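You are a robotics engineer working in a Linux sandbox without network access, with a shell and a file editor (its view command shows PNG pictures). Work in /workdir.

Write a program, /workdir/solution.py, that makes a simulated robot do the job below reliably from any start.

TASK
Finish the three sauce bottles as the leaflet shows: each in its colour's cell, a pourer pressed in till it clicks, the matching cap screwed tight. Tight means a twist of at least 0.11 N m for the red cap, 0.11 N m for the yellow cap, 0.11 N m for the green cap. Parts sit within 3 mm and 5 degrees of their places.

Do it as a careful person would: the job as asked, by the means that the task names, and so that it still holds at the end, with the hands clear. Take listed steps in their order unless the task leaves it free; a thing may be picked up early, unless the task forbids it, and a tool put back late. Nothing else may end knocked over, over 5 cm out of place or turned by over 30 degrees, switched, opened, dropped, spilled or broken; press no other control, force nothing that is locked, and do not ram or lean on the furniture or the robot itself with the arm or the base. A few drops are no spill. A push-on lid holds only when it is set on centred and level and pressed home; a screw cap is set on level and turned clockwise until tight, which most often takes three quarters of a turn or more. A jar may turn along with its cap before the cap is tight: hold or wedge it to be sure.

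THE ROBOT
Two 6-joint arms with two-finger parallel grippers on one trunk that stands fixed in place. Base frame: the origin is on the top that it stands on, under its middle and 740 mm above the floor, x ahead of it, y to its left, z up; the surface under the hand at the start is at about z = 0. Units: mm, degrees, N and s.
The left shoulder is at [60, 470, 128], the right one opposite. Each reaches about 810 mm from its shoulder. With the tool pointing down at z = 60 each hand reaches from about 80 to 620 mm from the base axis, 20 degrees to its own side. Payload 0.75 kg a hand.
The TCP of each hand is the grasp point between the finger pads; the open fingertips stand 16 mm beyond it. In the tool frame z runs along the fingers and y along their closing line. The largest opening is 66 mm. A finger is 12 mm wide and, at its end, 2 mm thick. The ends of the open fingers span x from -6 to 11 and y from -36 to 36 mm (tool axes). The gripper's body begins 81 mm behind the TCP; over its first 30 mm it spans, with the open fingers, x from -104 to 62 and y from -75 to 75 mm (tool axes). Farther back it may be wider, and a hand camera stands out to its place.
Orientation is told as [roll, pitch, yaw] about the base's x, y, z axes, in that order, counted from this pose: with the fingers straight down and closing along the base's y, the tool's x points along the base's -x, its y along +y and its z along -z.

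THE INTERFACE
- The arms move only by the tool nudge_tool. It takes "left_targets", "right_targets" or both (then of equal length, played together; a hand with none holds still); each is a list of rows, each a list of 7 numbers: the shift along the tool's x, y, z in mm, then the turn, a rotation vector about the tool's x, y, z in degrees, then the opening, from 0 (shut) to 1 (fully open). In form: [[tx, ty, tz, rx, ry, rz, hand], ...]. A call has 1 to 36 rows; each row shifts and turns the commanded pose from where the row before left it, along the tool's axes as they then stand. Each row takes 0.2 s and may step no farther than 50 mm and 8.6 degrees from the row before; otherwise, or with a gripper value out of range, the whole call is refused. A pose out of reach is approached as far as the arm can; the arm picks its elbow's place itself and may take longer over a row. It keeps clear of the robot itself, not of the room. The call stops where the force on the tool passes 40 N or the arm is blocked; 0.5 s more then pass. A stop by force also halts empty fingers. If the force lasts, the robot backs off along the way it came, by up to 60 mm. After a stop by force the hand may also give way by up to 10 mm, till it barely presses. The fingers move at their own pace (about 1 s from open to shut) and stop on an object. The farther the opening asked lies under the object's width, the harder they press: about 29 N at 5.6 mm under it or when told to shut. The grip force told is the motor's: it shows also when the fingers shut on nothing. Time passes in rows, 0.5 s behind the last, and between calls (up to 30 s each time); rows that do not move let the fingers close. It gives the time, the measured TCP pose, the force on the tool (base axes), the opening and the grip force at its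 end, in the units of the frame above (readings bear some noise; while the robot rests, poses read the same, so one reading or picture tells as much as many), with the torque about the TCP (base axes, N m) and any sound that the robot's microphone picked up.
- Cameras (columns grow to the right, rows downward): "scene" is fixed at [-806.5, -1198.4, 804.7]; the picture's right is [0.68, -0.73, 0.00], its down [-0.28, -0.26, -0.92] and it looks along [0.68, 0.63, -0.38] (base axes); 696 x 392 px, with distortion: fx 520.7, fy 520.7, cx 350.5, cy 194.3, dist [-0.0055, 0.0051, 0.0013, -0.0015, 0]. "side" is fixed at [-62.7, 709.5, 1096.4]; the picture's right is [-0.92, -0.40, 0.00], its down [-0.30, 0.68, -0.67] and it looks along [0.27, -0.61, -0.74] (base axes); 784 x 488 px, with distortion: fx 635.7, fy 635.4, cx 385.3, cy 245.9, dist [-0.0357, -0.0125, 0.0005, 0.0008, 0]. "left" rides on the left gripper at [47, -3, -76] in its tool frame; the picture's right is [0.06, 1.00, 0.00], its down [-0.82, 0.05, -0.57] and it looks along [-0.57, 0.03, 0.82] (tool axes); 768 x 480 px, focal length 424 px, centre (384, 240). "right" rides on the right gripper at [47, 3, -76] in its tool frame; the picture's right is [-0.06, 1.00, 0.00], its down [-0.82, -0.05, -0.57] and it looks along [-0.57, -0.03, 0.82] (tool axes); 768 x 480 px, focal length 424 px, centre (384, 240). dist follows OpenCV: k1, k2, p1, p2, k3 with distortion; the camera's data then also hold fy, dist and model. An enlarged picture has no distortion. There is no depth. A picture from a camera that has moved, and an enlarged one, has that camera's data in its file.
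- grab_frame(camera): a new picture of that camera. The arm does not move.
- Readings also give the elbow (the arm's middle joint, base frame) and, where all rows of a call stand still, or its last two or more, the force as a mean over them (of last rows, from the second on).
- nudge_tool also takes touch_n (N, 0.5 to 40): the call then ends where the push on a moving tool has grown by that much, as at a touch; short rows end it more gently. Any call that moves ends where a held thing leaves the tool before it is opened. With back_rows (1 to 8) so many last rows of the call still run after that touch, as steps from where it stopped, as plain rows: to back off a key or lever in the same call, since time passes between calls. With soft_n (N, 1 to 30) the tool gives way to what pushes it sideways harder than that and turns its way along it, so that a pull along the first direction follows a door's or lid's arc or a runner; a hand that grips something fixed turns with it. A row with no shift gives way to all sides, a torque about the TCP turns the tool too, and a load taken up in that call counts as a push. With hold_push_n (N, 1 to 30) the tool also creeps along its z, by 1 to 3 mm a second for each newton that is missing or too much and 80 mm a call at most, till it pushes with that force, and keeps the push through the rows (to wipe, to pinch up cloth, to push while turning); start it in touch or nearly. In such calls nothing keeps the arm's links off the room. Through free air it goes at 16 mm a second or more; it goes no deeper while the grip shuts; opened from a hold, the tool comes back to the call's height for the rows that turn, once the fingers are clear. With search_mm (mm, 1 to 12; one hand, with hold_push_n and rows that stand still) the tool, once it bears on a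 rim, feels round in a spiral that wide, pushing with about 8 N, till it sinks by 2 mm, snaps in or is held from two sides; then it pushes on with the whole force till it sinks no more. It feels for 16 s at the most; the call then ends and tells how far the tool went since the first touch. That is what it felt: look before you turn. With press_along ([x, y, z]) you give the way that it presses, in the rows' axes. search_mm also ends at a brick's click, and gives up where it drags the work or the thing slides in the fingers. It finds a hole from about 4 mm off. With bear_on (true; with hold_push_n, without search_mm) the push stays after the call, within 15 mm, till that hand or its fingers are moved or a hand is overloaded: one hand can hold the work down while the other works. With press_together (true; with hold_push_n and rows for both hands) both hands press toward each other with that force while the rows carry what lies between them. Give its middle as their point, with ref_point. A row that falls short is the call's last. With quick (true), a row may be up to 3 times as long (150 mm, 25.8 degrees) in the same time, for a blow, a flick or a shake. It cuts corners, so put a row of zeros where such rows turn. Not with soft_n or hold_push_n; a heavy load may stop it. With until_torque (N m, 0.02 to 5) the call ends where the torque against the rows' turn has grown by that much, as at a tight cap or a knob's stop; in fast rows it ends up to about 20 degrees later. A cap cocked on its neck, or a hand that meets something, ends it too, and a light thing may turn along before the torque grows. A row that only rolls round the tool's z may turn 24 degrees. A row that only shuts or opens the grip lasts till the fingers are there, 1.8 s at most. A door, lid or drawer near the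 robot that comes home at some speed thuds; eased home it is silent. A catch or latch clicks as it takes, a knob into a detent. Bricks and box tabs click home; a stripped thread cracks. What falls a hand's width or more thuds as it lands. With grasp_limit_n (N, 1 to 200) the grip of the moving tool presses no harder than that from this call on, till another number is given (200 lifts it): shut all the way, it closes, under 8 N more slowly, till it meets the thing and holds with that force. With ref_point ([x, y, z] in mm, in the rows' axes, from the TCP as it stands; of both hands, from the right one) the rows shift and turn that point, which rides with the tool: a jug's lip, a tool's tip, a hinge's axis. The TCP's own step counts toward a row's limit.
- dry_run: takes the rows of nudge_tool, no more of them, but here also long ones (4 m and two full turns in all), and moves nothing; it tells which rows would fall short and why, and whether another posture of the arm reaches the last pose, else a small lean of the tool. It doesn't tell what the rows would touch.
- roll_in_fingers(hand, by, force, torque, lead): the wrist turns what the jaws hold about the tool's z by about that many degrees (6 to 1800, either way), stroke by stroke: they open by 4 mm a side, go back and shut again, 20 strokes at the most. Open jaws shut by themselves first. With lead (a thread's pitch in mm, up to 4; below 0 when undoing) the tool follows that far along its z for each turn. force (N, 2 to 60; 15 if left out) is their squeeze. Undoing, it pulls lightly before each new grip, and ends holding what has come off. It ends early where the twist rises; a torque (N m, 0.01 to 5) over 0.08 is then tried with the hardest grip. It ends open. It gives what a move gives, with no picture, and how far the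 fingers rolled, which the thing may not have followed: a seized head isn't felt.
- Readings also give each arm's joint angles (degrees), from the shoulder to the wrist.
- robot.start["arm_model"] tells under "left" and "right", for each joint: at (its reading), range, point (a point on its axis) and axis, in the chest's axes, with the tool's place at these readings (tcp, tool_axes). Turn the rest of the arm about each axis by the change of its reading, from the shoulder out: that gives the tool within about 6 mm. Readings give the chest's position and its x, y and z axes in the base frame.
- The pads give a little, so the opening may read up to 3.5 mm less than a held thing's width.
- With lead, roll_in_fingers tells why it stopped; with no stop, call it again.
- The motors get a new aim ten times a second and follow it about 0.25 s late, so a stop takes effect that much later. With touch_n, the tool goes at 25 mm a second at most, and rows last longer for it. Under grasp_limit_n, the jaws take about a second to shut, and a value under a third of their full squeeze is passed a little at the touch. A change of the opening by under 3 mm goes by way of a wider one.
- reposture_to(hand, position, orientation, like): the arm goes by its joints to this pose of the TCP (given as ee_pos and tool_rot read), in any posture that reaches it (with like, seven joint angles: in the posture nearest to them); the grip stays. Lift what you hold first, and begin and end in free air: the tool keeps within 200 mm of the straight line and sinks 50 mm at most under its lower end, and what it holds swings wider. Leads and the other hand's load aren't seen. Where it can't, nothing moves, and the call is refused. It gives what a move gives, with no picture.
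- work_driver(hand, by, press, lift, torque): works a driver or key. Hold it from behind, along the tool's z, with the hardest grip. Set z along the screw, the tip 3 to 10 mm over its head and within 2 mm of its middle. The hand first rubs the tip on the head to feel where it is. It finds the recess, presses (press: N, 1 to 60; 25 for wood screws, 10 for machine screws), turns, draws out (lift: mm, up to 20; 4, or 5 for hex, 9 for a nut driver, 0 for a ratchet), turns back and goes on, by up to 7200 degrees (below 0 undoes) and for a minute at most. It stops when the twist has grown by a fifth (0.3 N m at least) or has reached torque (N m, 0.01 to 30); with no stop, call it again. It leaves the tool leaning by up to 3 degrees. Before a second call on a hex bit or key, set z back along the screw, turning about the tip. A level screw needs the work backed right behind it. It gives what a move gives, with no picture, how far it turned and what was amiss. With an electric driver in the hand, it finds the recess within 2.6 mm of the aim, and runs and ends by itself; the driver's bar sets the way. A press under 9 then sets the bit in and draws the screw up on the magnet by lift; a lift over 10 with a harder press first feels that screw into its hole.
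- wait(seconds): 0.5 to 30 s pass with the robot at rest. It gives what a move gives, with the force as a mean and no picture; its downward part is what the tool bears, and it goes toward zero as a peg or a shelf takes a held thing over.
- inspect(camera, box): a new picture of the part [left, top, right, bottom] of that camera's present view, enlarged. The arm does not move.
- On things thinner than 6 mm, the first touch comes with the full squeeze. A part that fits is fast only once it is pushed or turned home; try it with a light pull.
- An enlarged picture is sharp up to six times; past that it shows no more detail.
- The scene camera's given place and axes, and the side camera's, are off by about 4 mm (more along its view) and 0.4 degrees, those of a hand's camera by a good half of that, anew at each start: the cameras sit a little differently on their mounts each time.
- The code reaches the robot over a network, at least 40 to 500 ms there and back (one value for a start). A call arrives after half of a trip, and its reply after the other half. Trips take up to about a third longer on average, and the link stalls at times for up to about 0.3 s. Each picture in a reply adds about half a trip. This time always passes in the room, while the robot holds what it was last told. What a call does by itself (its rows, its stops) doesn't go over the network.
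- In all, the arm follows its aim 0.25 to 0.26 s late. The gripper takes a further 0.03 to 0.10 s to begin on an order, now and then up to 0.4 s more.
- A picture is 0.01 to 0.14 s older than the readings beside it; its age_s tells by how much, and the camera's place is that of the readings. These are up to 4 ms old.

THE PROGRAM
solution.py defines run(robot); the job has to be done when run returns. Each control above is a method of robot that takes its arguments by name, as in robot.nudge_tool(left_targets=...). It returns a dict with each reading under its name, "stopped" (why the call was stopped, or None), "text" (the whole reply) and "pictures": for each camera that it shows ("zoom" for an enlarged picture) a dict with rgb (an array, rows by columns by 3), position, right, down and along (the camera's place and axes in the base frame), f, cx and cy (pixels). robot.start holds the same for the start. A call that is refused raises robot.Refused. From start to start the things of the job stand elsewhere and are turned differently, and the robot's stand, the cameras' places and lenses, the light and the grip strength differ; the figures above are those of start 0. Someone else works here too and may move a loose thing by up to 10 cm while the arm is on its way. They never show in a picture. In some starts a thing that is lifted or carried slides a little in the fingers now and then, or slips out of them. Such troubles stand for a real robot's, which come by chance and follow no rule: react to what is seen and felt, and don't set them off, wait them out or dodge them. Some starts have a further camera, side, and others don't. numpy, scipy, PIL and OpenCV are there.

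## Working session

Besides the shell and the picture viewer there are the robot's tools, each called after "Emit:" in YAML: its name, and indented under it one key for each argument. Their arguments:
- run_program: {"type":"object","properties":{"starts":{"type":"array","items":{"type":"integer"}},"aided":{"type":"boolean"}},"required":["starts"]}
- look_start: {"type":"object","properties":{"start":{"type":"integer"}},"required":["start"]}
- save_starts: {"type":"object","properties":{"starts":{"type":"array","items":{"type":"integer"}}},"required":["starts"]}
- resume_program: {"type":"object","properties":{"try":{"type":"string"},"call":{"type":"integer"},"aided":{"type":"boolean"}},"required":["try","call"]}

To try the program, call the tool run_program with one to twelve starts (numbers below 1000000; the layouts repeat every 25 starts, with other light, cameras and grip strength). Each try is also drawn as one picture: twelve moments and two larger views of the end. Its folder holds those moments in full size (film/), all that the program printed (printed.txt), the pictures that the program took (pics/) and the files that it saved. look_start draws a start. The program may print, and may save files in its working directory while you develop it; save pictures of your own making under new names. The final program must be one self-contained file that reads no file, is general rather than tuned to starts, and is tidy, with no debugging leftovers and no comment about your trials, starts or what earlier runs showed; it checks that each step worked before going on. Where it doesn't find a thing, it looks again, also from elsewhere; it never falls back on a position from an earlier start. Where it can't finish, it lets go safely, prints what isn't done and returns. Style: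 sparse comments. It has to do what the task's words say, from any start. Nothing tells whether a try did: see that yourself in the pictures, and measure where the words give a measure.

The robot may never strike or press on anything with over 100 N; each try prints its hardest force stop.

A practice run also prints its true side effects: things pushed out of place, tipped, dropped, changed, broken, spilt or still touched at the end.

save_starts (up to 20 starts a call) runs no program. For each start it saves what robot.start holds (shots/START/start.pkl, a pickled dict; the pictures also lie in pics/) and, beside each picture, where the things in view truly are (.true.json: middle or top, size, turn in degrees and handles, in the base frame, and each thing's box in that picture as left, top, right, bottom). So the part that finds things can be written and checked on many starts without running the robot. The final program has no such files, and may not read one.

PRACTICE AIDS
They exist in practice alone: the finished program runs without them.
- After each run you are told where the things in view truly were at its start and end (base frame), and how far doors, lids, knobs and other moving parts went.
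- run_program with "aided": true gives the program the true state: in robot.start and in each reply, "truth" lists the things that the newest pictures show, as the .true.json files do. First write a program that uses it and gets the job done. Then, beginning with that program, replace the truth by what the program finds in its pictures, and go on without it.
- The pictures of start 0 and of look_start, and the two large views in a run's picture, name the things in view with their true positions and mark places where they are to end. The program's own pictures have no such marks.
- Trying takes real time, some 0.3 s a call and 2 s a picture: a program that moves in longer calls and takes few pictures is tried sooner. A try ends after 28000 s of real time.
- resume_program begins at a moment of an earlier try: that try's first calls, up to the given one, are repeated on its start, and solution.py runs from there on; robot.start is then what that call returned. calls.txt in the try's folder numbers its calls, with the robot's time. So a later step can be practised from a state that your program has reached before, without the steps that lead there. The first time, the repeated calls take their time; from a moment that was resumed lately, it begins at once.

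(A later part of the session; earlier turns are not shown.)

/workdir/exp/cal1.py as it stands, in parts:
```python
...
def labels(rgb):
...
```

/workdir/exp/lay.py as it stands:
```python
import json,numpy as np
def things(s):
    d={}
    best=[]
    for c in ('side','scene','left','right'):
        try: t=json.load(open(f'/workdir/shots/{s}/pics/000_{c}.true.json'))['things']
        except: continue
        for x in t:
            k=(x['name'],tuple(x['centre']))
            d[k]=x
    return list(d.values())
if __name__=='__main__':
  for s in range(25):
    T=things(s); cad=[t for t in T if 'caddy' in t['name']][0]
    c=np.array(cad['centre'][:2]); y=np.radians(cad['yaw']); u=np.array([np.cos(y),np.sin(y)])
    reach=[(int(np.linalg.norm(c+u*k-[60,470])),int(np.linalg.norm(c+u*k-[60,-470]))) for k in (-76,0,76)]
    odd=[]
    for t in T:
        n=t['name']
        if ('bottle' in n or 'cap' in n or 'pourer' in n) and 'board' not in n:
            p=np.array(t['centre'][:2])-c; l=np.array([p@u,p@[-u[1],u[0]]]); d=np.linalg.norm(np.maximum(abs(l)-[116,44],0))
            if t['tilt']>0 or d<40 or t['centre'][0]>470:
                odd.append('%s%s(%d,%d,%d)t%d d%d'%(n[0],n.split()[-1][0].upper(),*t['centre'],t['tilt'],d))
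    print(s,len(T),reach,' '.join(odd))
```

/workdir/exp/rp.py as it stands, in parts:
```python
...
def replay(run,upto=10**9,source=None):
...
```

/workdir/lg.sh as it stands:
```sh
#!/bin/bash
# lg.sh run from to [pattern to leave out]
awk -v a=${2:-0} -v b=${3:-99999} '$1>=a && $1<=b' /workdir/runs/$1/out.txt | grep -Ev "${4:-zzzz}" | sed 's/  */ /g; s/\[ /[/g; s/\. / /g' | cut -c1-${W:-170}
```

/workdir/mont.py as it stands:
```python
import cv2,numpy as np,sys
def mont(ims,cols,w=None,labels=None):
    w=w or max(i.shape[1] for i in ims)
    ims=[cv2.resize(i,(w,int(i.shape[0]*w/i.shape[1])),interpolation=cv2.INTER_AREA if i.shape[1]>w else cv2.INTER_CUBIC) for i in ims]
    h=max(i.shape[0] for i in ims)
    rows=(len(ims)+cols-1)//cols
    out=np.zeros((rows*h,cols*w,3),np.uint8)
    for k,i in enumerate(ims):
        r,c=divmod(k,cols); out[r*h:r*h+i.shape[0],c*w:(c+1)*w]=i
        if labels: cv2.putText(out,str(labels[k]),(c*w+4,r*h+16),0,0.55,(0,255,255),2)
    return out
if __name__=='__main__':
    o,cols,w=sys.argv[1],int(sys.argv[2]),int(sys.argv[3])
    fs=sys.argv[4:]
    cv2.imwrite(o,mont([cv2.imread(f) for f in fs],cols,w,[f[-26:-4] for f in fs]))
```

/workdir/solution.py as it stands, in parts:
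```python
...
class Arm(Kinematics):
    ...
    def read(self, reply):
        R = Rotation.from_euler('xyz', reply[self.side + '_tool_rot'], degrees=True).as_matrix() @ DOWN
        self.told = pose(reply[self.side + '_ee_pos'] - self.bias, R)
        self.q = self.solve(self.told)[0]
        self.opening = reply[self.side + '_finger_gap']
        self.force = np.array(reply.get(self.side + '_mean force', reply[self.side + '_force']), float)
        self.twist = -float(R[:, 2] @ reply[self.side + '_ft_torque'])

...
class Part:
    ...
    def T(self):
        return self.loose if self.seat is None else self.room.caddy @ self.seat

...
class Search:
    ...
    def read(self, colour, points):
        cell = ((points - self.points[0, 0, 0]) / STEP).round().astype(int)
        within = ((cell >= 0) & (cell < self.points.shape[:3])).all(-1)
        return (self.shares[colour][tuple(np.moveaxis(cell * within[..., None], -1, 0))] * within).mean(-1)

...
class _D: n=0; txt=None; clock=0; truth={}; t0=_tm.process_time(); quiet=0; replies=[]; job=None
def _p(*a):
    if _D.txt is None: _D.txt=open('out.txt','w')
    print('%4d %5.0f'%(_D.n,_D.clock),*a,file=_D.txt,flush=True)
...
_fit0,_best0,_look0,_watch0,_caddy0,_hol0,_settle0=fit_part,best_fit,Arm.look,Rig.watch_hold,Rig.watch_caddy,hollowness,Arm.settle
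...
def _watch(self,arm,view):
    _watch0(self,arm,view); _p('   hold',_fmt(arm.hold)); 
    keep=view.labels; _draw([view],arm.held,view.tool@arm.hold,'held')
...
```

```bash
cd /workdir; ./lg.sh 013_start1 155 200 'caddy|settle| \. '; echo; ./lg.sh 013_start9 205 245 'caddy|settle| \. '; echo;  ./lg.sh 013_start14 343 380 'caddy|settle| \. '; echo; ./lg.sh 013_start9 470 530 'caddy|settle| \. '
```

```text
 159 355 fit bottle 3 share 0.54 last 0.70 [-0.1 -0.1 0.1 0.5 0.4 0.1]
 159 355 fit bottle 3 share 0.53 last 0.69 [-0.1 -0.3 -5.8 0.4 0.4 0.1]
 159 355 fit bottle 3 share 0.53 last 0.68 [0.1 -0.3 -11.6 0.3 0.3 0.1]
 159 355 < check True 
 159 355 < next_part gpourer[310 -55 13.] t3 
 159 355 > finish gpourer[310 -55 13.] t3
 159 355 > advance gpourer[310 -55 13.] t3
 159 355 < choose [left hold(slant 7 w 13 [5.9 0 28 ]) T[309.9 -58.1 29.5] z[4 -7 -100.]] 
 159 355 > examine left gpourer[310 -55 13.] t3
 165 373 best pourer ('0.76', array([-0.2, 0.1, -0.4, -2.5, -0.3, 2.5]), 'T[310.2 -54 0.7] z[-3 -2 100.]')
 165 373 < examine [v161 v163 v165] 
 165 373 < choose [left hold(slant 7 w 13 [5.9 0 28 ]) T[309.4 -56.8 29.2] z[4 -11 -99.]] 
 165 373 > take left gpourer[310 -54 13.] t1 hold(slant 7 w 13 [5.9 0 28 ]) T[309.4 -56.8 29.2] z[4 -11 -99.] [v161 v163 v165]
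 166 379 truth white pourer [297.0, 19.0, 12.0] 0
 167 379 fit pourer 4 share 0.51 last 0.00 [0.2 0 0 -0.1 -0.1 0.1]
 167 379 ! take TROUBLE it is not before the fingers
 167 379 ! advance TROUBLE it is not before the fingers
 167 379 > free_hands gpourer[310 -54 13.] t1
 170 385 > advance gpourer[310 -54 13.] t1
 170 385 < choose [left hold(slant 7 w 13 [5.9 0 28 ]) T[309.4 -56.8 29.2] z[4 -11 -99.]] 
 170 385 > examine left gpourer[310 -54 13.] t1
 176 400 best pourer None
 176 400 ! examine TROUBLE it is not where it was
 176 400 ! advance TROUBLE it is not where it was
 176 400 > free_hands gpourer
 179 406 > advance gpourer
 179 406 > find_again gpourer
 189 431 > find gpourer
 189 431 < find T[303.9 11.8 1.4] z[-3 -9 100.] 
 189 431 < choose [left hold(slant 0 w 13 [3.5 0 27.5]) T[304.4 6 28.5] z[3 9 -100.]] 
 189 431 > examine left gpourer[303 11 13.] t5
 196 454 best pourer ('0.79', array([-0.9, -0.7, 0.3, -6.3, 4.3, 3.4]), 'T[302.9 11 1.8] z[4 2 100.]')
 196 454 < examine [v192 v194 v196] 
 196 454 < choose [left hold(slant 0 w 13 [3.5 0 27.5]) T[306.1 8.6 29.2] z[-4 -2 -100.]] 
 196 454 > take left gpourer[303 11 14.] t2 hold(slant 0 w 13 [3.5 0 27.5]) T[306.1 8.6 29.2] z[-4 -2 -100.] [v192 v194 v196]
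 198 461 fit pourer 4 share 0.80 last 0.75 [-0.3 0.5 0.1 0.1 -1.1 0.2]

 208 439 fit bottle 3 share 0.44 last 0.51 [0.3 0.7 -0.1 0.4 -0.2 0 ]
 208 439 fit bottle 3 share 0.43 last 0.52 [0.1 0.8 -5.9 0.5 -0.1 0.2]
 208 439 fit bottle 3 share 0.43 last 0.53 [0 0.6 -11.7 0.3 -0.1 0.1]
 208 439 < check True 
 208 439 < next_part ypourer[395 -54 13.] t2 
 208 439 > finish ypourer[395 -54 13.] t2
 208 439 > advance ypourer[395 -54 13.] t2
 208 439 < choose [right hold(slant 0 w 13 [3.5 0 27.5]) T[397.1 -51.4 28.7] z[3 2 -100.]] 
 208 439 > examine right ypourer[395 -54 13.] t2
 215 460 best pourer ('0.79', array([-0.1, 0.2, 0.8, 1.3, 2.5, 4.3]), 'T[395.5 -53.2 1.8] z[1 -4 100.]')
 215 460 < examine [v211 v213 v215] 
 215 460 < choose [right hold(slant 0 w 13 [3.5 0 27.5]) T[398.2 -51.9 29.4] z[-1 4 -100.]] 
 215 460 > take right ypourer[396 -54 14.] t2 hold(slant 0 w 13 [3.5 0 27.5]) T[398.2 -51.9 29.4] z[-1 4 -100.] [v211 v213 v215]
 216 467 truth white pourer [422.0, -120.0, 12.0] 0
 217 467 fit pourer 4 share 0.52 last 0.00 [-0.2 0.1 0 0.1 0.1 0.2]
 217 467 ! take TROUBLE it is not before the fingers
 217 467 ! advance TROUBLE it is not before the fingers
 217 467 > free_hands ypourer[396 -54 14.] t2
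 220 472 > advance ypourer[396 -54 14.] t2
 220 472 < choose [right hold(slant 0 w 13 [3.5 0 27.5]) T[398.2 -51.9 29.4] z[-1 4 -100.]] 
 220 472 > examine right ypourer[396 -54 14.] t2
 226 482 best pourer None
 226 482 ! examine TROUBLE it is not where it was
 226 482 ! advance TROUBLE it is not where it was
 226 482 > free_hands ypourer
 229 487 > advance ypourer
 229 487 > find_again ypourer
 237 503 > find ypourer
 237 503 < find T[418.6 -123.5 1.3] z[-6 12 99.] 
 237 503 < choose [right hold(slant 0 w 13 [3.5 0 27.5]) T[418.7 -117.4 28.3] z[6 -12 -99.]] 
 237 503 > examine right ypourer[418 -122 13.] t7
 243 513 best pourer ('0.80', array([-0.2, 0.8, -0 , 5 , 2.7, -6.3]), 'T[418.4 -122.7 1.3] z[-1 3 100.]')
 243 513 < examine [v239 v241 v243] 
 243 513 < choose [right hold(slant 0 w 13 [3.5 0 27.5]) T[420.6 -119.4 28.7] z[1 -3 -100.]] 
 243 513 > take right ypourer[418 -122 13.] t1 hold(slant 0 w 13 [3.5 0 27.5]) T[420.6 -119.4 28.7] z[1 -3 -100.] [v239 v241 v243]
 245 520 fit pourer 4 share 0.84 last 0.79 [-0.1 0 0.8 0.5 -0.2 -0.6]

 345 672 fit cap 3 share 0.59 last 0.64 [1.3 0.4 1.1 -0.3 -1.2 0.5]
 345 672 fit cap 3 share 0.60 last 0.65 [1.4 0.5 -4.8 -0.1 -1.3 0.8]
 345 672 fit cap 3 share 0.60 last 0.66 [1.6 0.4 -10.6 -0.3 -1.4 0.5]
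 345 672 < check True 
 345 672 < next_part ycap[441 -67 18.] t0 
 345 672 > finish ycap[441 -67 18.] t0
 345 672 > advance ycap[441 -67 18.] t0
 345 672 < choose [right hold(slant 0 w 31 [0 0 22.7]) T[441.4 -66.8 23.6] z[-0 -0 -100.]] 
 345 672 > examine right ycap[441 -67 18.] t0
 351 683 best cap ('0.87', array([-0.4, 0.1, 1.3, -0 , -0.1, -2 ]), 'T[441 -66.8 2.2] z[0 0 100.]')
 351 683 hollow 347 0.01 T[441 -66.7 37.2] z[-0 -0 -100.]
 351 683 hollow 349 0.00 T[441 -66.7 37.2] z[-0 -0 -100.]
 351 683 hollow 351 0.03 T[441 -66.7 37.2] z[-0 -0 -100.]
 351 683 < examine [v347 v349 v351] 
 351 683 < choose [right hold(slant 0 w 31 [0 0 22.7]) T[441 -66.7 24.9] z[-0 -0 -100.]] 
 351 683 > take right ycap[441 -67 20.] t0 hold(slant 0 w 31 [0 0 22.7]) T[441 -66.7 24.9] z[-0 -0 -100.] [v347 v349 v351]
 352 688 truth yellow cap [426.0, -10.0, 18.0] -22.0 0
 353 688 fit cap 4 share 0.62 last 0.00 [0.2 -0.2 0.5 -0 -0 -0.3]
 353 688 ! take TROUBLE it is not before the fingers
 353 688 ! advance TROUBLE it is not before the fingers
 353 688 > free_hands ycap[441 -67 20.] t0
 356 692 > advance ycap[441 -67 20.] t0
 356 692 < choose [right hold(slant 0 w 31 [0 0 22.7]) T[441 -66.7 24.9] z[-0 -0 -100.]] 
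 356 692 > examine right ycap[441 -67 20.] t0
 362 702 best cap None
 362 702 ! examine TROUBLE it is not where it was
 362 702 ! advance TROUBLE it is not where it was
 362 702 > free_hands ycap
 365 706 > advance ycap
 365 706 > find_again ycap
 373 721 > find ycap
 373 721 < find T[429 -12.1 1.1] z[-0 0 100.] 
 373 721 < choose [right hold(slant 7 w 31 [6.1 0 23.2]) T[431.4 -10.4 24.8] z[11 7 -99.]] cpu 9
 373 721 > examine right ycap[429 -12 19.] t0
 379 738 best cap ('0.89', array([0.6, -0.5, 1.8, -0.2, -0 , 0.5]), 'T[429.6 -12.6 2.9] z[-0 1 100.]')
 379 738 hollow 375 -0.00 T[429.4 -12.4 37.9] z[0 -1 -100.]
 379 738 hollow 377 0.00 T[429.4 -12.4 37.9] z[0 -1 -100.]
 379 738 hollow 379 -0.01 T[429.4 -12.4 37.9] z[0 -1 -100.]
 379 738 < examine [v375 v377 v379] 
 379 738 < choose [right hold(slant 7 w 31 [6.1 0 23.2]) T[431.8 -10.7 26.7] z[11 7 -99.]] cpu 9
 379 738 > take right ycap[430 -13 20.] t0 hold(slant 7 w 31 [6.1 0 23.2]) T[431.8 -10.7 26.7] z[11 7 -99.] [v375 v377 v379]

 471 1044 fit cap 4 share 0.88 last 0.82 [-0 -0.4 0.2 0.1 -0.1 -0.1]
 474 1051 > lift right
 475 1054 truth red cap [192.0, -205.0, 48.0] -114.0 0
 476 1054 fit held cap 1 share 0.64 last 0.71 [-0.1 -0.1 -0.1 0.2 -0.1 0 ]
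 476 1054 fit held cap 1 share 0.71 last 0.79 [0.2 0 -1.9 0.2 -3.6 0 ]
 476 1054 hold T[0.1 -0.1 21.6] z[0 0 -100.]
 476 1054 < lift v476 
 476 1054 > set_down right 
 477 1058 truth red cap [131.0, 72.0, 39.0] -67.0 1
 478 1058 fit held cap 1 share 0.65 last 0.73 [-0 -0 0 0.2 -0.2 -0 ]
 478 1058 fit held cap 1 share 0.69 last 0.77 [0.2 0 -1.1 0.2 -2.3 0 ]
 478 1058 hold T[0 -0.1 21.6] z[1 1 -100.]
 479 1060 truth red cap [135.0, 75.0, 23.0] -68.0 0
 480 1062 truth red cap [135.0, 74.0, 18.0] -68.0 0
 480 1062 > let_go right
 483 1067 > advance rcap[132 71 17.] t0
 483 1067 < choose [left hold(slant 0 w 31 [0 0 22.7]) T[131.6 70.7 22.7] z[0 0 -100.]] 
 483 1067 > examine left rcap[132 71 17.] t0
 490 1085 best cap ('0.89', array([0.9, -0.4, 2.2, 0.4, -0.6, -93.2]), 'T[132.5 70.4 2.2] z[-1 0 100.]')
 490 1085 hollow 486 -0.00 T[132.1 70.5 37.2] z[1 -0 -100.]
 490 1085 hollow 488 -0.03 T[132.1 70.5 37.2] z[1 -0 -100.]
 490 1085 hollow 490 -0.03 T[132.1 70.5 37.2] z[1 -0 -100.]
 490 1085 < examine [v486 v488 v490] 
 490 1085 < choose [left hold(slant 0 w 31 [0 0 22.7]) T[132.2 70.4 24.9] z[1 -0 -100.]] 
 490 1085 > take left rcap[132 70 20.] t0 hold(slant 0 w 31 [0 0 22.7]) T[132.2 70.4 24.9] z[1 -0 -100.] [v486 v488 v490]
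 493 1095 fit cap 4 share 0.89 last 0.82 [-0.4 0.7 0.1 -0.1 0.4 0.1]
 497 1104 > lift left
 498 1106 truth red cap [134.0, 74.0, 48.0] -68.0 0
 499 1106 fit held cap 1 share 0.65 last 0.72 [-0.6 0.1 -0.5 -0.1 0 -0 ]
 499 1106 fit held cap 1 share 0.71 last 0.78 [-0.1 0.2 -3 -0.2 -5.1 -0 ]
 499 1106 hold T[-0.9 0.1 22.8] z[-0 -0 -100.]
 499 1106 < lift v499 
 499 1106 > enter left T[265 82.1 131.6] z[0 0 -100.]
 499 1106 > line_up left T[265 82.1 131.6] z[0 0 -100.]
 500 1106 fit held cap 1 share 0.67 last 0.74 [0 0 -0.1 -0.1 -0.1 -0 ]
 500 1106 fit held cap 1 share 0.71 last 0.79 [0.4 0 -2.4 -0.1 -4.9 -0 ]
 500 1106 hold T[-0.8 0.2 22.7] z[0 -0 -100.]
 501 1114 truth red cap [222.0, 85.0, 219.0] 102.0 0
 502 1114 fit held cap 1 share 0.60 last 0.66 [-0.1 0.1 -0.1 0.1 -0.3 -0 ]
 502 1114 fit held cap 1 share 0.72 last 0.80 [0.5 0 -3 0.1 -6.2 0 ]
 502 1114 hold T[-0.4 0.2 19.6] z[11 -0 -99.]
 502 1114 top pourer share 1.00 [0.1 0 0 ]
 502 1114 < sight_place T[264.3 83.3 108.9] z[0 -0 100.] 
 503 1117 truth red cap [328.0, 94.0, 182.0] 102.0 1
 504 1117 fit held cap 1 share 0.73 last 0.81 [0 -0 -0.1 0.1 -0.1 0 ]
 504 1117 fit held cap 1 share 0.69 last 0.76 [0.2 -0 -0.7 0.1 -1 0 ]
 504 1117 hold T[-0.4 0.2 19.6] z[11 -0 -99.]
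 504 1117 top pourer share 1.00 [-0.4 -1 0 ]
 504 1117 < sight_place T[264 83.6 108.8] z[0 0 100.] 
 505 1118 truth red cap [268.0, 88.0, 173.0] 101.0 1
 505 1118 ! line_up TROUBLE it sits askew in the fingers
 505 1118 ! enter TROUBLE it sits askew in the fingers
 505 1118 ! advance TROUBLE it sits askew in the fingers
 505 1118 > free_hands rcap[132 71 20.] t0
 507 1122 truth red cap [267.0, 90.0, 210.0] 101.0 1
 507 1122 > set_down left 
 508 1136 truth red cap [125.0, 121.0, 46.0] -81.0 6
 509 1136 fit held cap 1 share 0.73 last 0.82 [-0 -0 -0 -0.1 -0 -0 ]
 509 1136 fit held cap 1 share 0.69 last 0.76 [0.2 -0 -0.7 -0.1 -1.1 0 ]
 509 1136 hold T[-0.4 0.2 19.5] z[11 -0 -99.]
 510 1138 truth red cap [124.0, 121.0, 19.0] -81.0 6
 511 1140 > let_go left
 514 1145 > advance rcap[121 118 18.] t0
 514 1145 < choose [left hold(slant 0 w 31 [0 0 22.7]) T[120.8 117.9 22.7] z[0 0 -100.]] 
 514 1145 > examine left rcap[121 118 18.] t0
 520 1156 best cap ('0.86', array([-0.3, -1.6, 2.2, -0.2, 0.4, 2.4]), 'T[120.5 116.3 2.2] z[1 0 100.]')
 520 1156 hollow 516 0.00 T[120.8 116.4 37.2] z[-1 -0 -100.]
 520 1156 hollow 518 -0.06 T[120.8 116.4 37.2] z[-1 -0 -100.]
 520 1156 hollow 520 -0.01 T[120.8 116.4 37.2] z[-1 -0 -100.]
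 520 1156 < examine [v516 v518 v520] 
 520 1156 < choose [left hold(slant 0 w 31 [0 0 22.7]) T[120.7 116.4 24.9] z[-1 -0 -100.]] 
 520 1156 > take left rcap[121 116 20.] t0 hold(slant 0 w 31 [0 0 22.7]) T[120.7 116.4 24.9] z[-1 -0 -100.] [v516 v518 v520]
 522 1159 fit cap 4 share 0.86 last 0.79 [0.5 0.3 0 -0.1 -0.2 0.2]
 525 1166 > lift left
 526 1168 truth red cap [124.0, 120.0, 47.0] -83.0 0
 527 1168 fit held cap 1 share 0.62 last 0.68 [0.1 0 0.1 -0.1 -0.2 -0 ]
 527 1168 fit held cap 1 share 0.66 last 0.74 [0.4 -0 -2.4 -0.1 -5.3 -0 ]
 527 1168 hold T[0.9 0 22.8] z[0 -0 -100.]
 527 1168 < lift v527 
 527 1168 > enter left T[264.8 84 131.6] z[0 -0 -100.]
 527 1168 > line_up left T[264.8 84 131.6] z[0 -0 -100.]
 528 1168 fit held cap 1 share 0.63 last 0.70 [-0 0 -0 -0.1 -0.1 -0 ]
 528 1168 fit held cap 1 share 0.67 last 0.75 [0.4 -0 -2.5 -0.1 -5.1 -0 ]
 528 1168 hold T[0.9 0 22.8] z[1 -0 -100.]
 529 1176 truth red cap [231.0, 86.0, 216.0] 90.0 0
 530 1176 fit held cap 1 share 0.60 last 0.67 [-0 0 -0.1 0 -0.1 0 ]
 530 1176 fit held cap 1 share 0.69 last 0.77 [0.4 0 -3.2 0.1 -6.2 -0 ]
 530 1176 hold T[0.8 0.1 22.7] z[1 -0 -100.]
 530 1176 top pourer share 1.00 [0.1 0 0 ]
 530 1176 < sight_place T[264.5 83.2 108.9] z[-0 -0 100.] 
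```

```bash
cd /workdir; cat exp/t3.py; export OMP_NUM_THREADS=1; python3 exp/t3.py 013_start9 313 323; python3 exp/t3.py 013_start9 329 337;  python3 exp/t3.py 013_start4 201 207; python3 exp/t3.py 013_start4 216 222; python3 mont.py v/a.png 2 768 runs/013_start9/z0500_held.jpg runs/013_start9/z0502_held.jpg runs/013_start9/z0476_held.jpg runs/013_start9/z0530_held.jpg
```

```text
from ld import *
run,a,b=sys.argv[1],int(sys.argv[2]),int(sys.argv[3])
R=pickle.load(open(f'/workdir/runs/{run}/replies.pkl','rb'))
K={s:M.Kinematics(s,R[0][2]) for s in('left','right')}
def told(r,s): return M.pose(r[s+'_ee_pos'],M.Rotation.from_euler('xyz',r[s+'_tool_rot'],degrees=True).as_matrix()@M.DOWN)
C={s:told(R[0][2],s) for s in K}
for n,(name,kw,r) in enumerate(R):
    if name!='nudge_tool': continue
    s='left' if 'left_targets' in kw else 'right'; sp=[]
    for row in kw[s+'_targets']: C[s]=C[s]@M.pose(row[:3],M.turn(row[3:6])); sp.append(K[s].solve(C[s])[1])
    if r['stopped']: C[s]=told(r,s)
    if a<=n<=b:
        q,spare=K[s].solve(told(r,s)); print(n,s[0],len(sp),'q',q.round(1),'lag',(K[s].solve(C[s])[0]-q).round(2),'spare %.1f min cmd %.1f'%(spare,min(sp)),'d',(C[s]-told(r,s))[:3,3].round(1),[l for l in r['text'].split('\n') if not l.startswith(('left','right','clock','chest','stops so'))])
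313 l 10 q [-51.4  51.9  40.    2.6  78.3   2.2] lag [ 0.    0.3  -0.5  -0.09 -0.07 -0.49] spare 18.9 min cmd 18.2 d [ 0.8 -1.5 -0.2] []
315 l 7 q [-52.2  54.5  36.6   4.5  79.8   1.5] lag [-0.03  0.53 -0.34  0.12  0.29 -0.5 ] spare 14.7 min cmd 13.0 d [-0.2  0.5 -3.8] []
316 l 7 q [-52.2  54.9  35.7   4.2  80.9   1.4] lag [-0.07  0.28 -0.04  0.38 -0.04 -0.45] spare 13.6 min cmd 12.3 d [ 0.4  0.4 -2.7] []
317 l 7 q [-52.3  55.2  35.1   4.4  81.1   1.5] lag [-0.02 -0.17  0.71  0.38 -0.5  -0.51] spare 13.0 min cmd 12.6 d [ 0.6  1.1 -1.9] []
318 l 5 q [-52.3  56.5  36.4   4.6  78.3   1.4] lag [ 0.02 -0.19  1.5   0.25 -1.23 -0.4 ] spare 14.4 min cmd 14.4 d [ 0.1  1.4 -5.9] []
319 l 2 q [-52.2  56.6  38.5   4.6  76.6   1.4] lag [ 0.02 -0.47  0.23 -0.02 -0.26 -0.16] spare 16.9 min cmd 16.7 d [ 0.6 -0.6  3.9] []
320 l 2 q [-52.3  56.5  38.6   4.7  76.6   1.5] lag [-0.19 -0.85 -0.29  0.27 -0.08 -0.22] spare 17.1 min cmd 16.7 d [ 0.9 -3.1 10.9] []
321 l 2 q [-52.3  56.4  38.6   4.7  76.7   1.5] lag [-0.19 -0.77 -0.34  0.27 -0.11 -0.22] spare 17.1 min cmd 16.7 d [ 1.  -3.2 10.4] []
322 l 7 q [-52.3  54.2  35.4   4.7  82.2   1.6] lag [-0.15 -2.69  0.29  0.22 -0.44 -0.4 ] spare 13.3 min cmd 13.7 d [ 1.3 -3.  27.1] []
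323 l 10 q [-62.3  39.8  47.3  29.2  85.4  50.5] lag [-0.11 -2.54  1.14  0.22 -0.36 -0.15] spare 29.6 min cmd 16.1 d [-2.1  3.  18.9] []
329 l 18 q [-51.5  44.5  54.3   3.   65.2   0.9] lag [-0.17  0.54 -0.08  0.27 -0.02 -0.51] spare 42.2 min cmd 31.6 d [-0.9 -0.4 -5.2] []
331 l 7 q [-52.4  45.   55.4   4.6  63.3  -0. ] lag [ 0.    0.6  -1.    0.26  0.05 -0.27] spare 44.2 min cmd 42.3 d [ 2.7 -2.1 -0.2] []
332 l 7 q [-52.2  45.   55.3   4.2  63.    0.2] lag [-0.04  0.68 -1.04  0.4   0.41 -0.29] spare 44.1 min cmd 42.1 d [ 2.  -1.2 -1.2] []
333 l 7 q [-52.3  45.   55.3   4.4  63.6  -0. ] lag [ 0.06  0.68 -1.08  0.32  0.12 -0.04] spare 44.1 min cmd 42.0 d [ 3.3 -1.6 -0.6] []
334 l 7 q [-52.3  45.1  55.2   4.4  63.4   0.2] lag [ 0.09  0.67 -1.01  0.25  0.12 -0.06] spare 43.9 min cmd 41.9 d [ 3.2 -1.3 -1. ] []
335 l 5 q [-52.2  48.2  54.    4.4  61.7   0.2] lag [ 0.05  0.39 -0.63  0.03 -0.17 -0.  ] spare 41.5 min cmd 40.3 d [ 2.1 -1.8 -0.2] []
336 l 3 q [-52.2  48.2  53.9   4.4  61.5   0.1] lag [ 0.06  0.38 -0.59  0.02  0.01  0.03] spare 41.5 min cmd 40.3 d [ 1.8 -1.1 -0.4] []
337 l 7 q [-52.2  46.6  51.    4.4  66.2   0.3] lag [-0.   -2.1  -0.7   0.12  0.25 -0.29] spare 36.0 min cmd 34.7 d [ 2.7 -2.9 26.7] []
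201 l 20 q [-50.6  48.3  46.2   3.6  79.1 -26.5] lag [ 0.16  0.1   0.24 -0.08 -0.39  0.05] spare 27.9 min cmd 28.3 d [ 1.2  0.6 -2.3] []
203 l 7 q [-51.7  49.6  46.    6.2  78.6 -27.2] lag [ 0.21 -0.14  1.04 -0.14 -0.51 -0.03] spare 27.6 min cmd 27.3 d [-0.1  2.8 -4.2] []
204 l 7 q [-51.5  49.1  46.3   5.6  78.1 -27.1] lag [ 0.12  0.07  0.73  0.22 -0.14 -0.18] spare 28.1 min cmd 27.3 d [-0.   3.2 -4.6] []
205 l 5 q [-51.5  51.6  46.7   6.2  76.2 -27.2] lag [ 0.13 -0.43  1.19  0.03 -0.76 -0.32] spare 28.7 min cmd 29.6 d [ 0.   2.2 -1.9] []
206 l 3 q [-51.5  51.7  46.7   6.3  76.1 -27.4] lag [ 0.12 -0.56  1.22 -0.08 -0.73 -0.1 ] spare 28.7 min cmd 30.7 d [-0.4  1.9 -0.8] []
207 l 2 q [-51.5  51.9  45.7   6.3  76.7 -27.4] lag [ 0.   -1.14  1.13 -0.19 -0.77  0.12] spare 27.2 min cmd 29.0 d [-0.6 -0.4  5.6] []
216 l 23 q [-51.   49.6  44.    4.8  80.5 -22.9] lag [-0.03 -0.47  0.96  0.06 -0.99 -0.04] spare 24.5 min cmd 25.9 d [ 0.1 -0.4 -0.2] []
218 l 7 q [-51.4  49.3  46.4   5.4  77.9 -22.8] lag [ 0.12 -0.24  0.88  0.13 -0.34  0.03] spare 28.2 min cmd 27.6 d [ 0.   2.7 -2.3] []
219 l 7 q [-51.5  49.6  45.1   5.7  78.9 -22.9] lag [ 0.3  -0.3   1.34 -0.15 -0.66  0.04] spare 26.1 min cmd 26.3 d [ 0.3  3.7 -4.2] []
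220 l 7 q [-51.3  49.5  45.6   5.4  78.4 -22.7] lag [ 0.21 -0.18  1.12 -0.06 -0.38 -0.09] spare 26.9 min cmd 26.8 d [-0.3  3.5 -4.2] []
221 l 5 q [-51.2  51.3  46.6   5.5  75.8 -23.2] lag [ 0.26 -0.15  1.15 -0.09 -0.59  0.04] spare 28.5 min cmd 29.1 d [ 0.2  3.5 -4.6] []
222 l 3 q [-51.2  51.5  46.5   5.5  75.9 -23.2] lag [ 0.27 -0.35  1.28 -0.15 -0.66  0.06] spare 28.3 min cmd 30.4 d [ 0.1  3.4 -3.3] []
```

View /workdir/v/a.png

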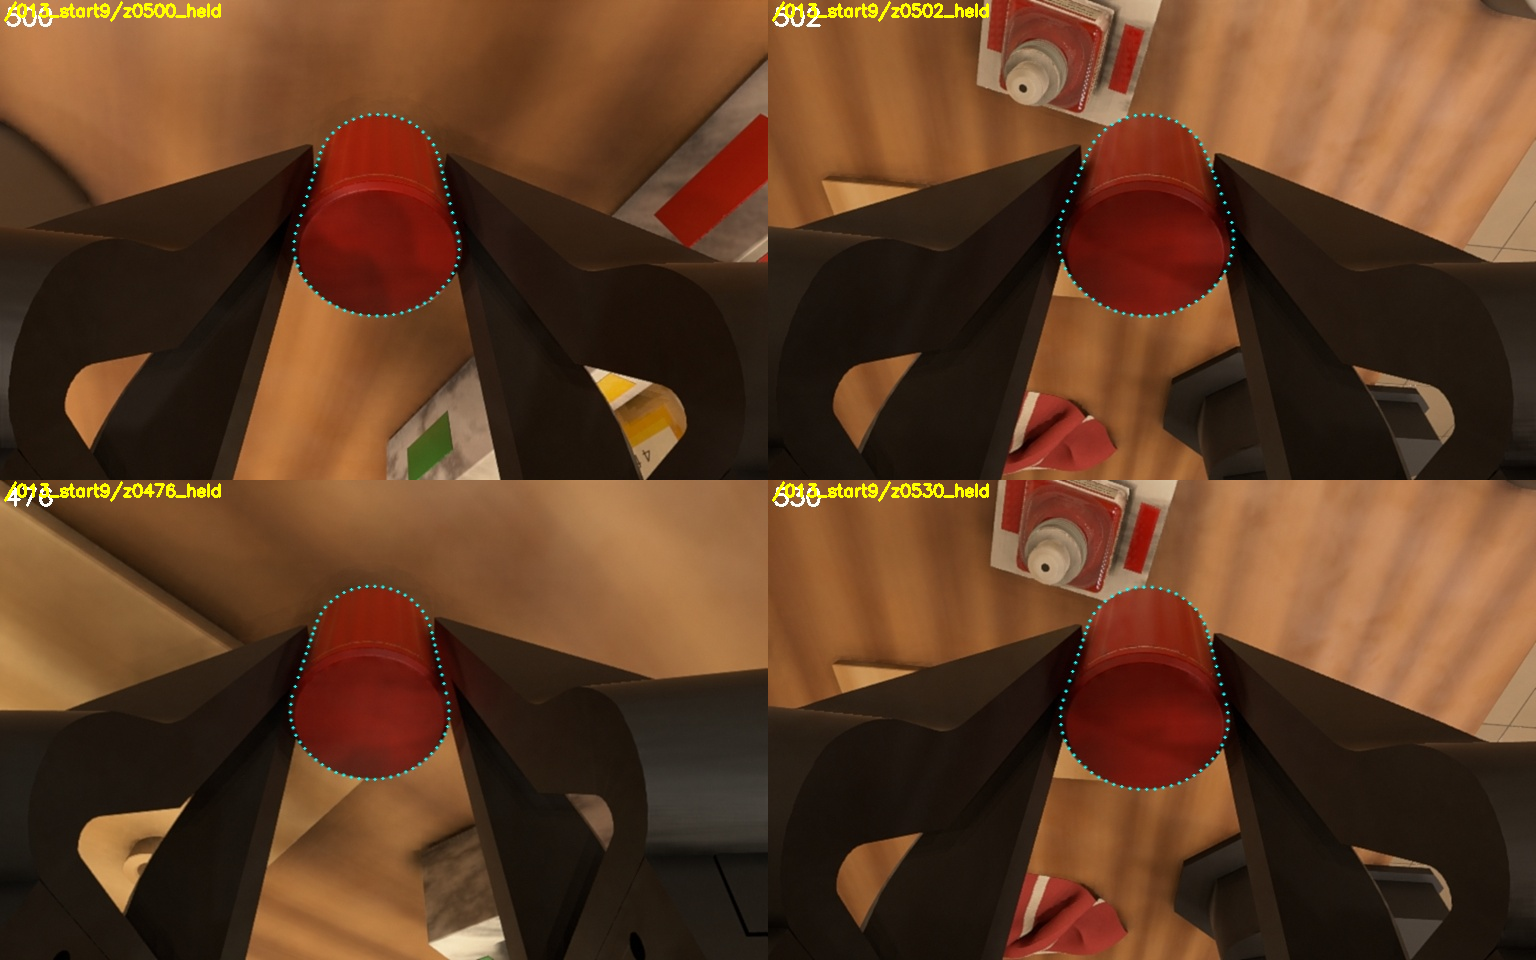

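```bash
cd /workdir; cat exp/ld.py; cat > exp/held.py <<'E'
"""collect held views of runs into /tmp/held_RUN.pkl"""
import sys,pickle; sys.path.insert(0,'exp')
import rp,types,numpy as np,cv2,os
for run in sys.argv[1:]:
    src=open(f'/workdir/runs/{run}/solution.py').read()
    src=src.replace("    _watch0(self,arm,view); _p(","    _H.append(dict(n=_D.n,shape=arm.held.shape.name,cell=arm.held.cell,hold=arm.hold.copy(),T=view.T.copy(),tool=view.tool,f=view.f,centre=view.centre,opening=view.opening,jpg=cv2.imencode('.png',view.rgb)[1],labels=view.labels.copy(),caddy=self.room.caddy,truth=[t for r in _D.replies[-2:] for t in r[2].get('truth') or []]))\n    _watch0(self,arm,view); _H[-1]['after']=arm.hold.copy(); _p(")+"\n_H=[]\n"
    open('/tmp/s_%s.py'%run,'w').write(src)
    M,job,views=rp.replay(run,source='/tmp/s_%s.py'%run)
    pickle.dump(M._H,open('/tmp/held_%s.pkl'%run,'wb')); print(run,len(M._H))
E
export OMP_NUM_THREADS=1; (python3 exp/held.py 013_start9 013_start4 >/tmp/h1.log 2>&1 &) ; python3 exp/held.py 013_start14 013_start1; sleep 20; cat /tmp/h1.log
```

```text
import sys,glob,pickle,types; sys.path[:0]=['/workdir','/workdir/exp']
import numpy as np,cv2
from mont import mont
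from lay import things
np.set_printoptions(linewidth=200,suppress=True,precision=2)
M=types.ModuleType('M'); exec(compile(''.join(open(f).read() for f in sorted(glob.glob('/workdir/src/*.py'))),'ALL','exec'),M.__dict__)
def load(run):
    out,caddy,arms=pickle.load(open(f'/workdir/runs/{run}/log.pkl','rb')); views=[]
    files=sorted(glob.glob(f'/workdir/runs/{run}/pics/*_left.png')+glob.glob(f'/workdir/runs/{run}/pics/*_right.png')); assert len(files)==len(out),(len(files),len(out))
    for d,fn in zip(out,files):
        v=M.View.__new__(M.View); v.__dict__.update({k:d[k] for k in d if k!='tool'})
        v.arm=types.SimpleNamespace(mount=M.inv(d['tool'])@d['T'],fingers=np.eye(4),side=d['side']); v.place=lambda:None
        v.rgb=cv2.imread(fn)[...,::-1].copy(); v.sort_pixels(); views.append(v)
    return views,caddy
RUNS=['010_start%d'%s for s in (0,1,6,9,13,14,19,22)]
def load2(run):
    out,caddy=pickle.load(open(f'/workdir/runs/{run}/log.pkl','rb'))[:2]; views=[]
    for d in out:
        v=M.View.__new__(M.View); v.__dict__.update({k:d[k] for k in d if k not in('tool','png')})
        tool=d.get('tool',d['T']@M.inv(M.pose([47,0,-76],np.array([[0,1,0],[-.82,0,-.57],[-.57,0,.82]]).T)))
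        v.arm=types.SimpleNamespace(mount=M.inv(tool)@d['T'],fingers=np.eye(4),side=d['side']); v.place=lambda:None
        v.rgb=cv2.imdecode(d['png'],1)[...,::-1].copy(); v.sort_pixels(); views.append(v)
    return views,caddy
def load3(run):
    out,caddy=pickle.load(open('/tmp/views_%s.pkl'%run,'rb')); views={}
    for n,d in out.items():
        v=M.View.__new__(M.View); v.__dict__.update({k:d[k] for k in d if k!='tool'}); v.n=n
        v.arm=types.SimpleNamespace(mount=M.inv(d['tool'])@d['T'],fingers=np.eye(4)); v.place=lambda:None; views[n]=v
    return views,caddy
def crop(v,point,half=24,scale=9):
    xy=v.project(np.array([point]))[0]; r=half*v.f/M.norm(point-v.T[:3,3]); s=scale*half/r
    A=np.array([[s,0,half*scale-s*xy[0]],[0,s,half*scale-s*xy[1]]])
    return cv2.warpAffine(v.rgb[...,::-1],A,(2*half*scale,)*2,flags=cv2.INTER_CUBIC),A
def dots(im,A,xy,c=(255,255,0)):
    for p in np.c_[xy,np.ones(len(xy))]@A.T: cv2.circle(im,(int(p[0]*16),int(p[1]*16)),20,c,-1,16,4)
cap of the yellow cell: it is not before the fingers
cap of the yellow cell: it is not where it was
All three bottles are finished.
526 calls
013_start14 51
pourer of the green cell: it is not before the fingers
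pourer of the green cell: it is not where it was
All three bottles are finished.
609 calls
013_start1 57
pourer of the yellow cell: it is not before the fingers
pourer of the yellow cell: it is not where it was
pourer of the red cell: the fingers did not get round it
cap of the red cell: it sits askew in the fingers
All three bottles are finished.
567 calls
013_start9 56
pourer of the yellow cell: the fingers did not close on it as they should
All three bottles are finished.
463 calls
013_start4 45
```

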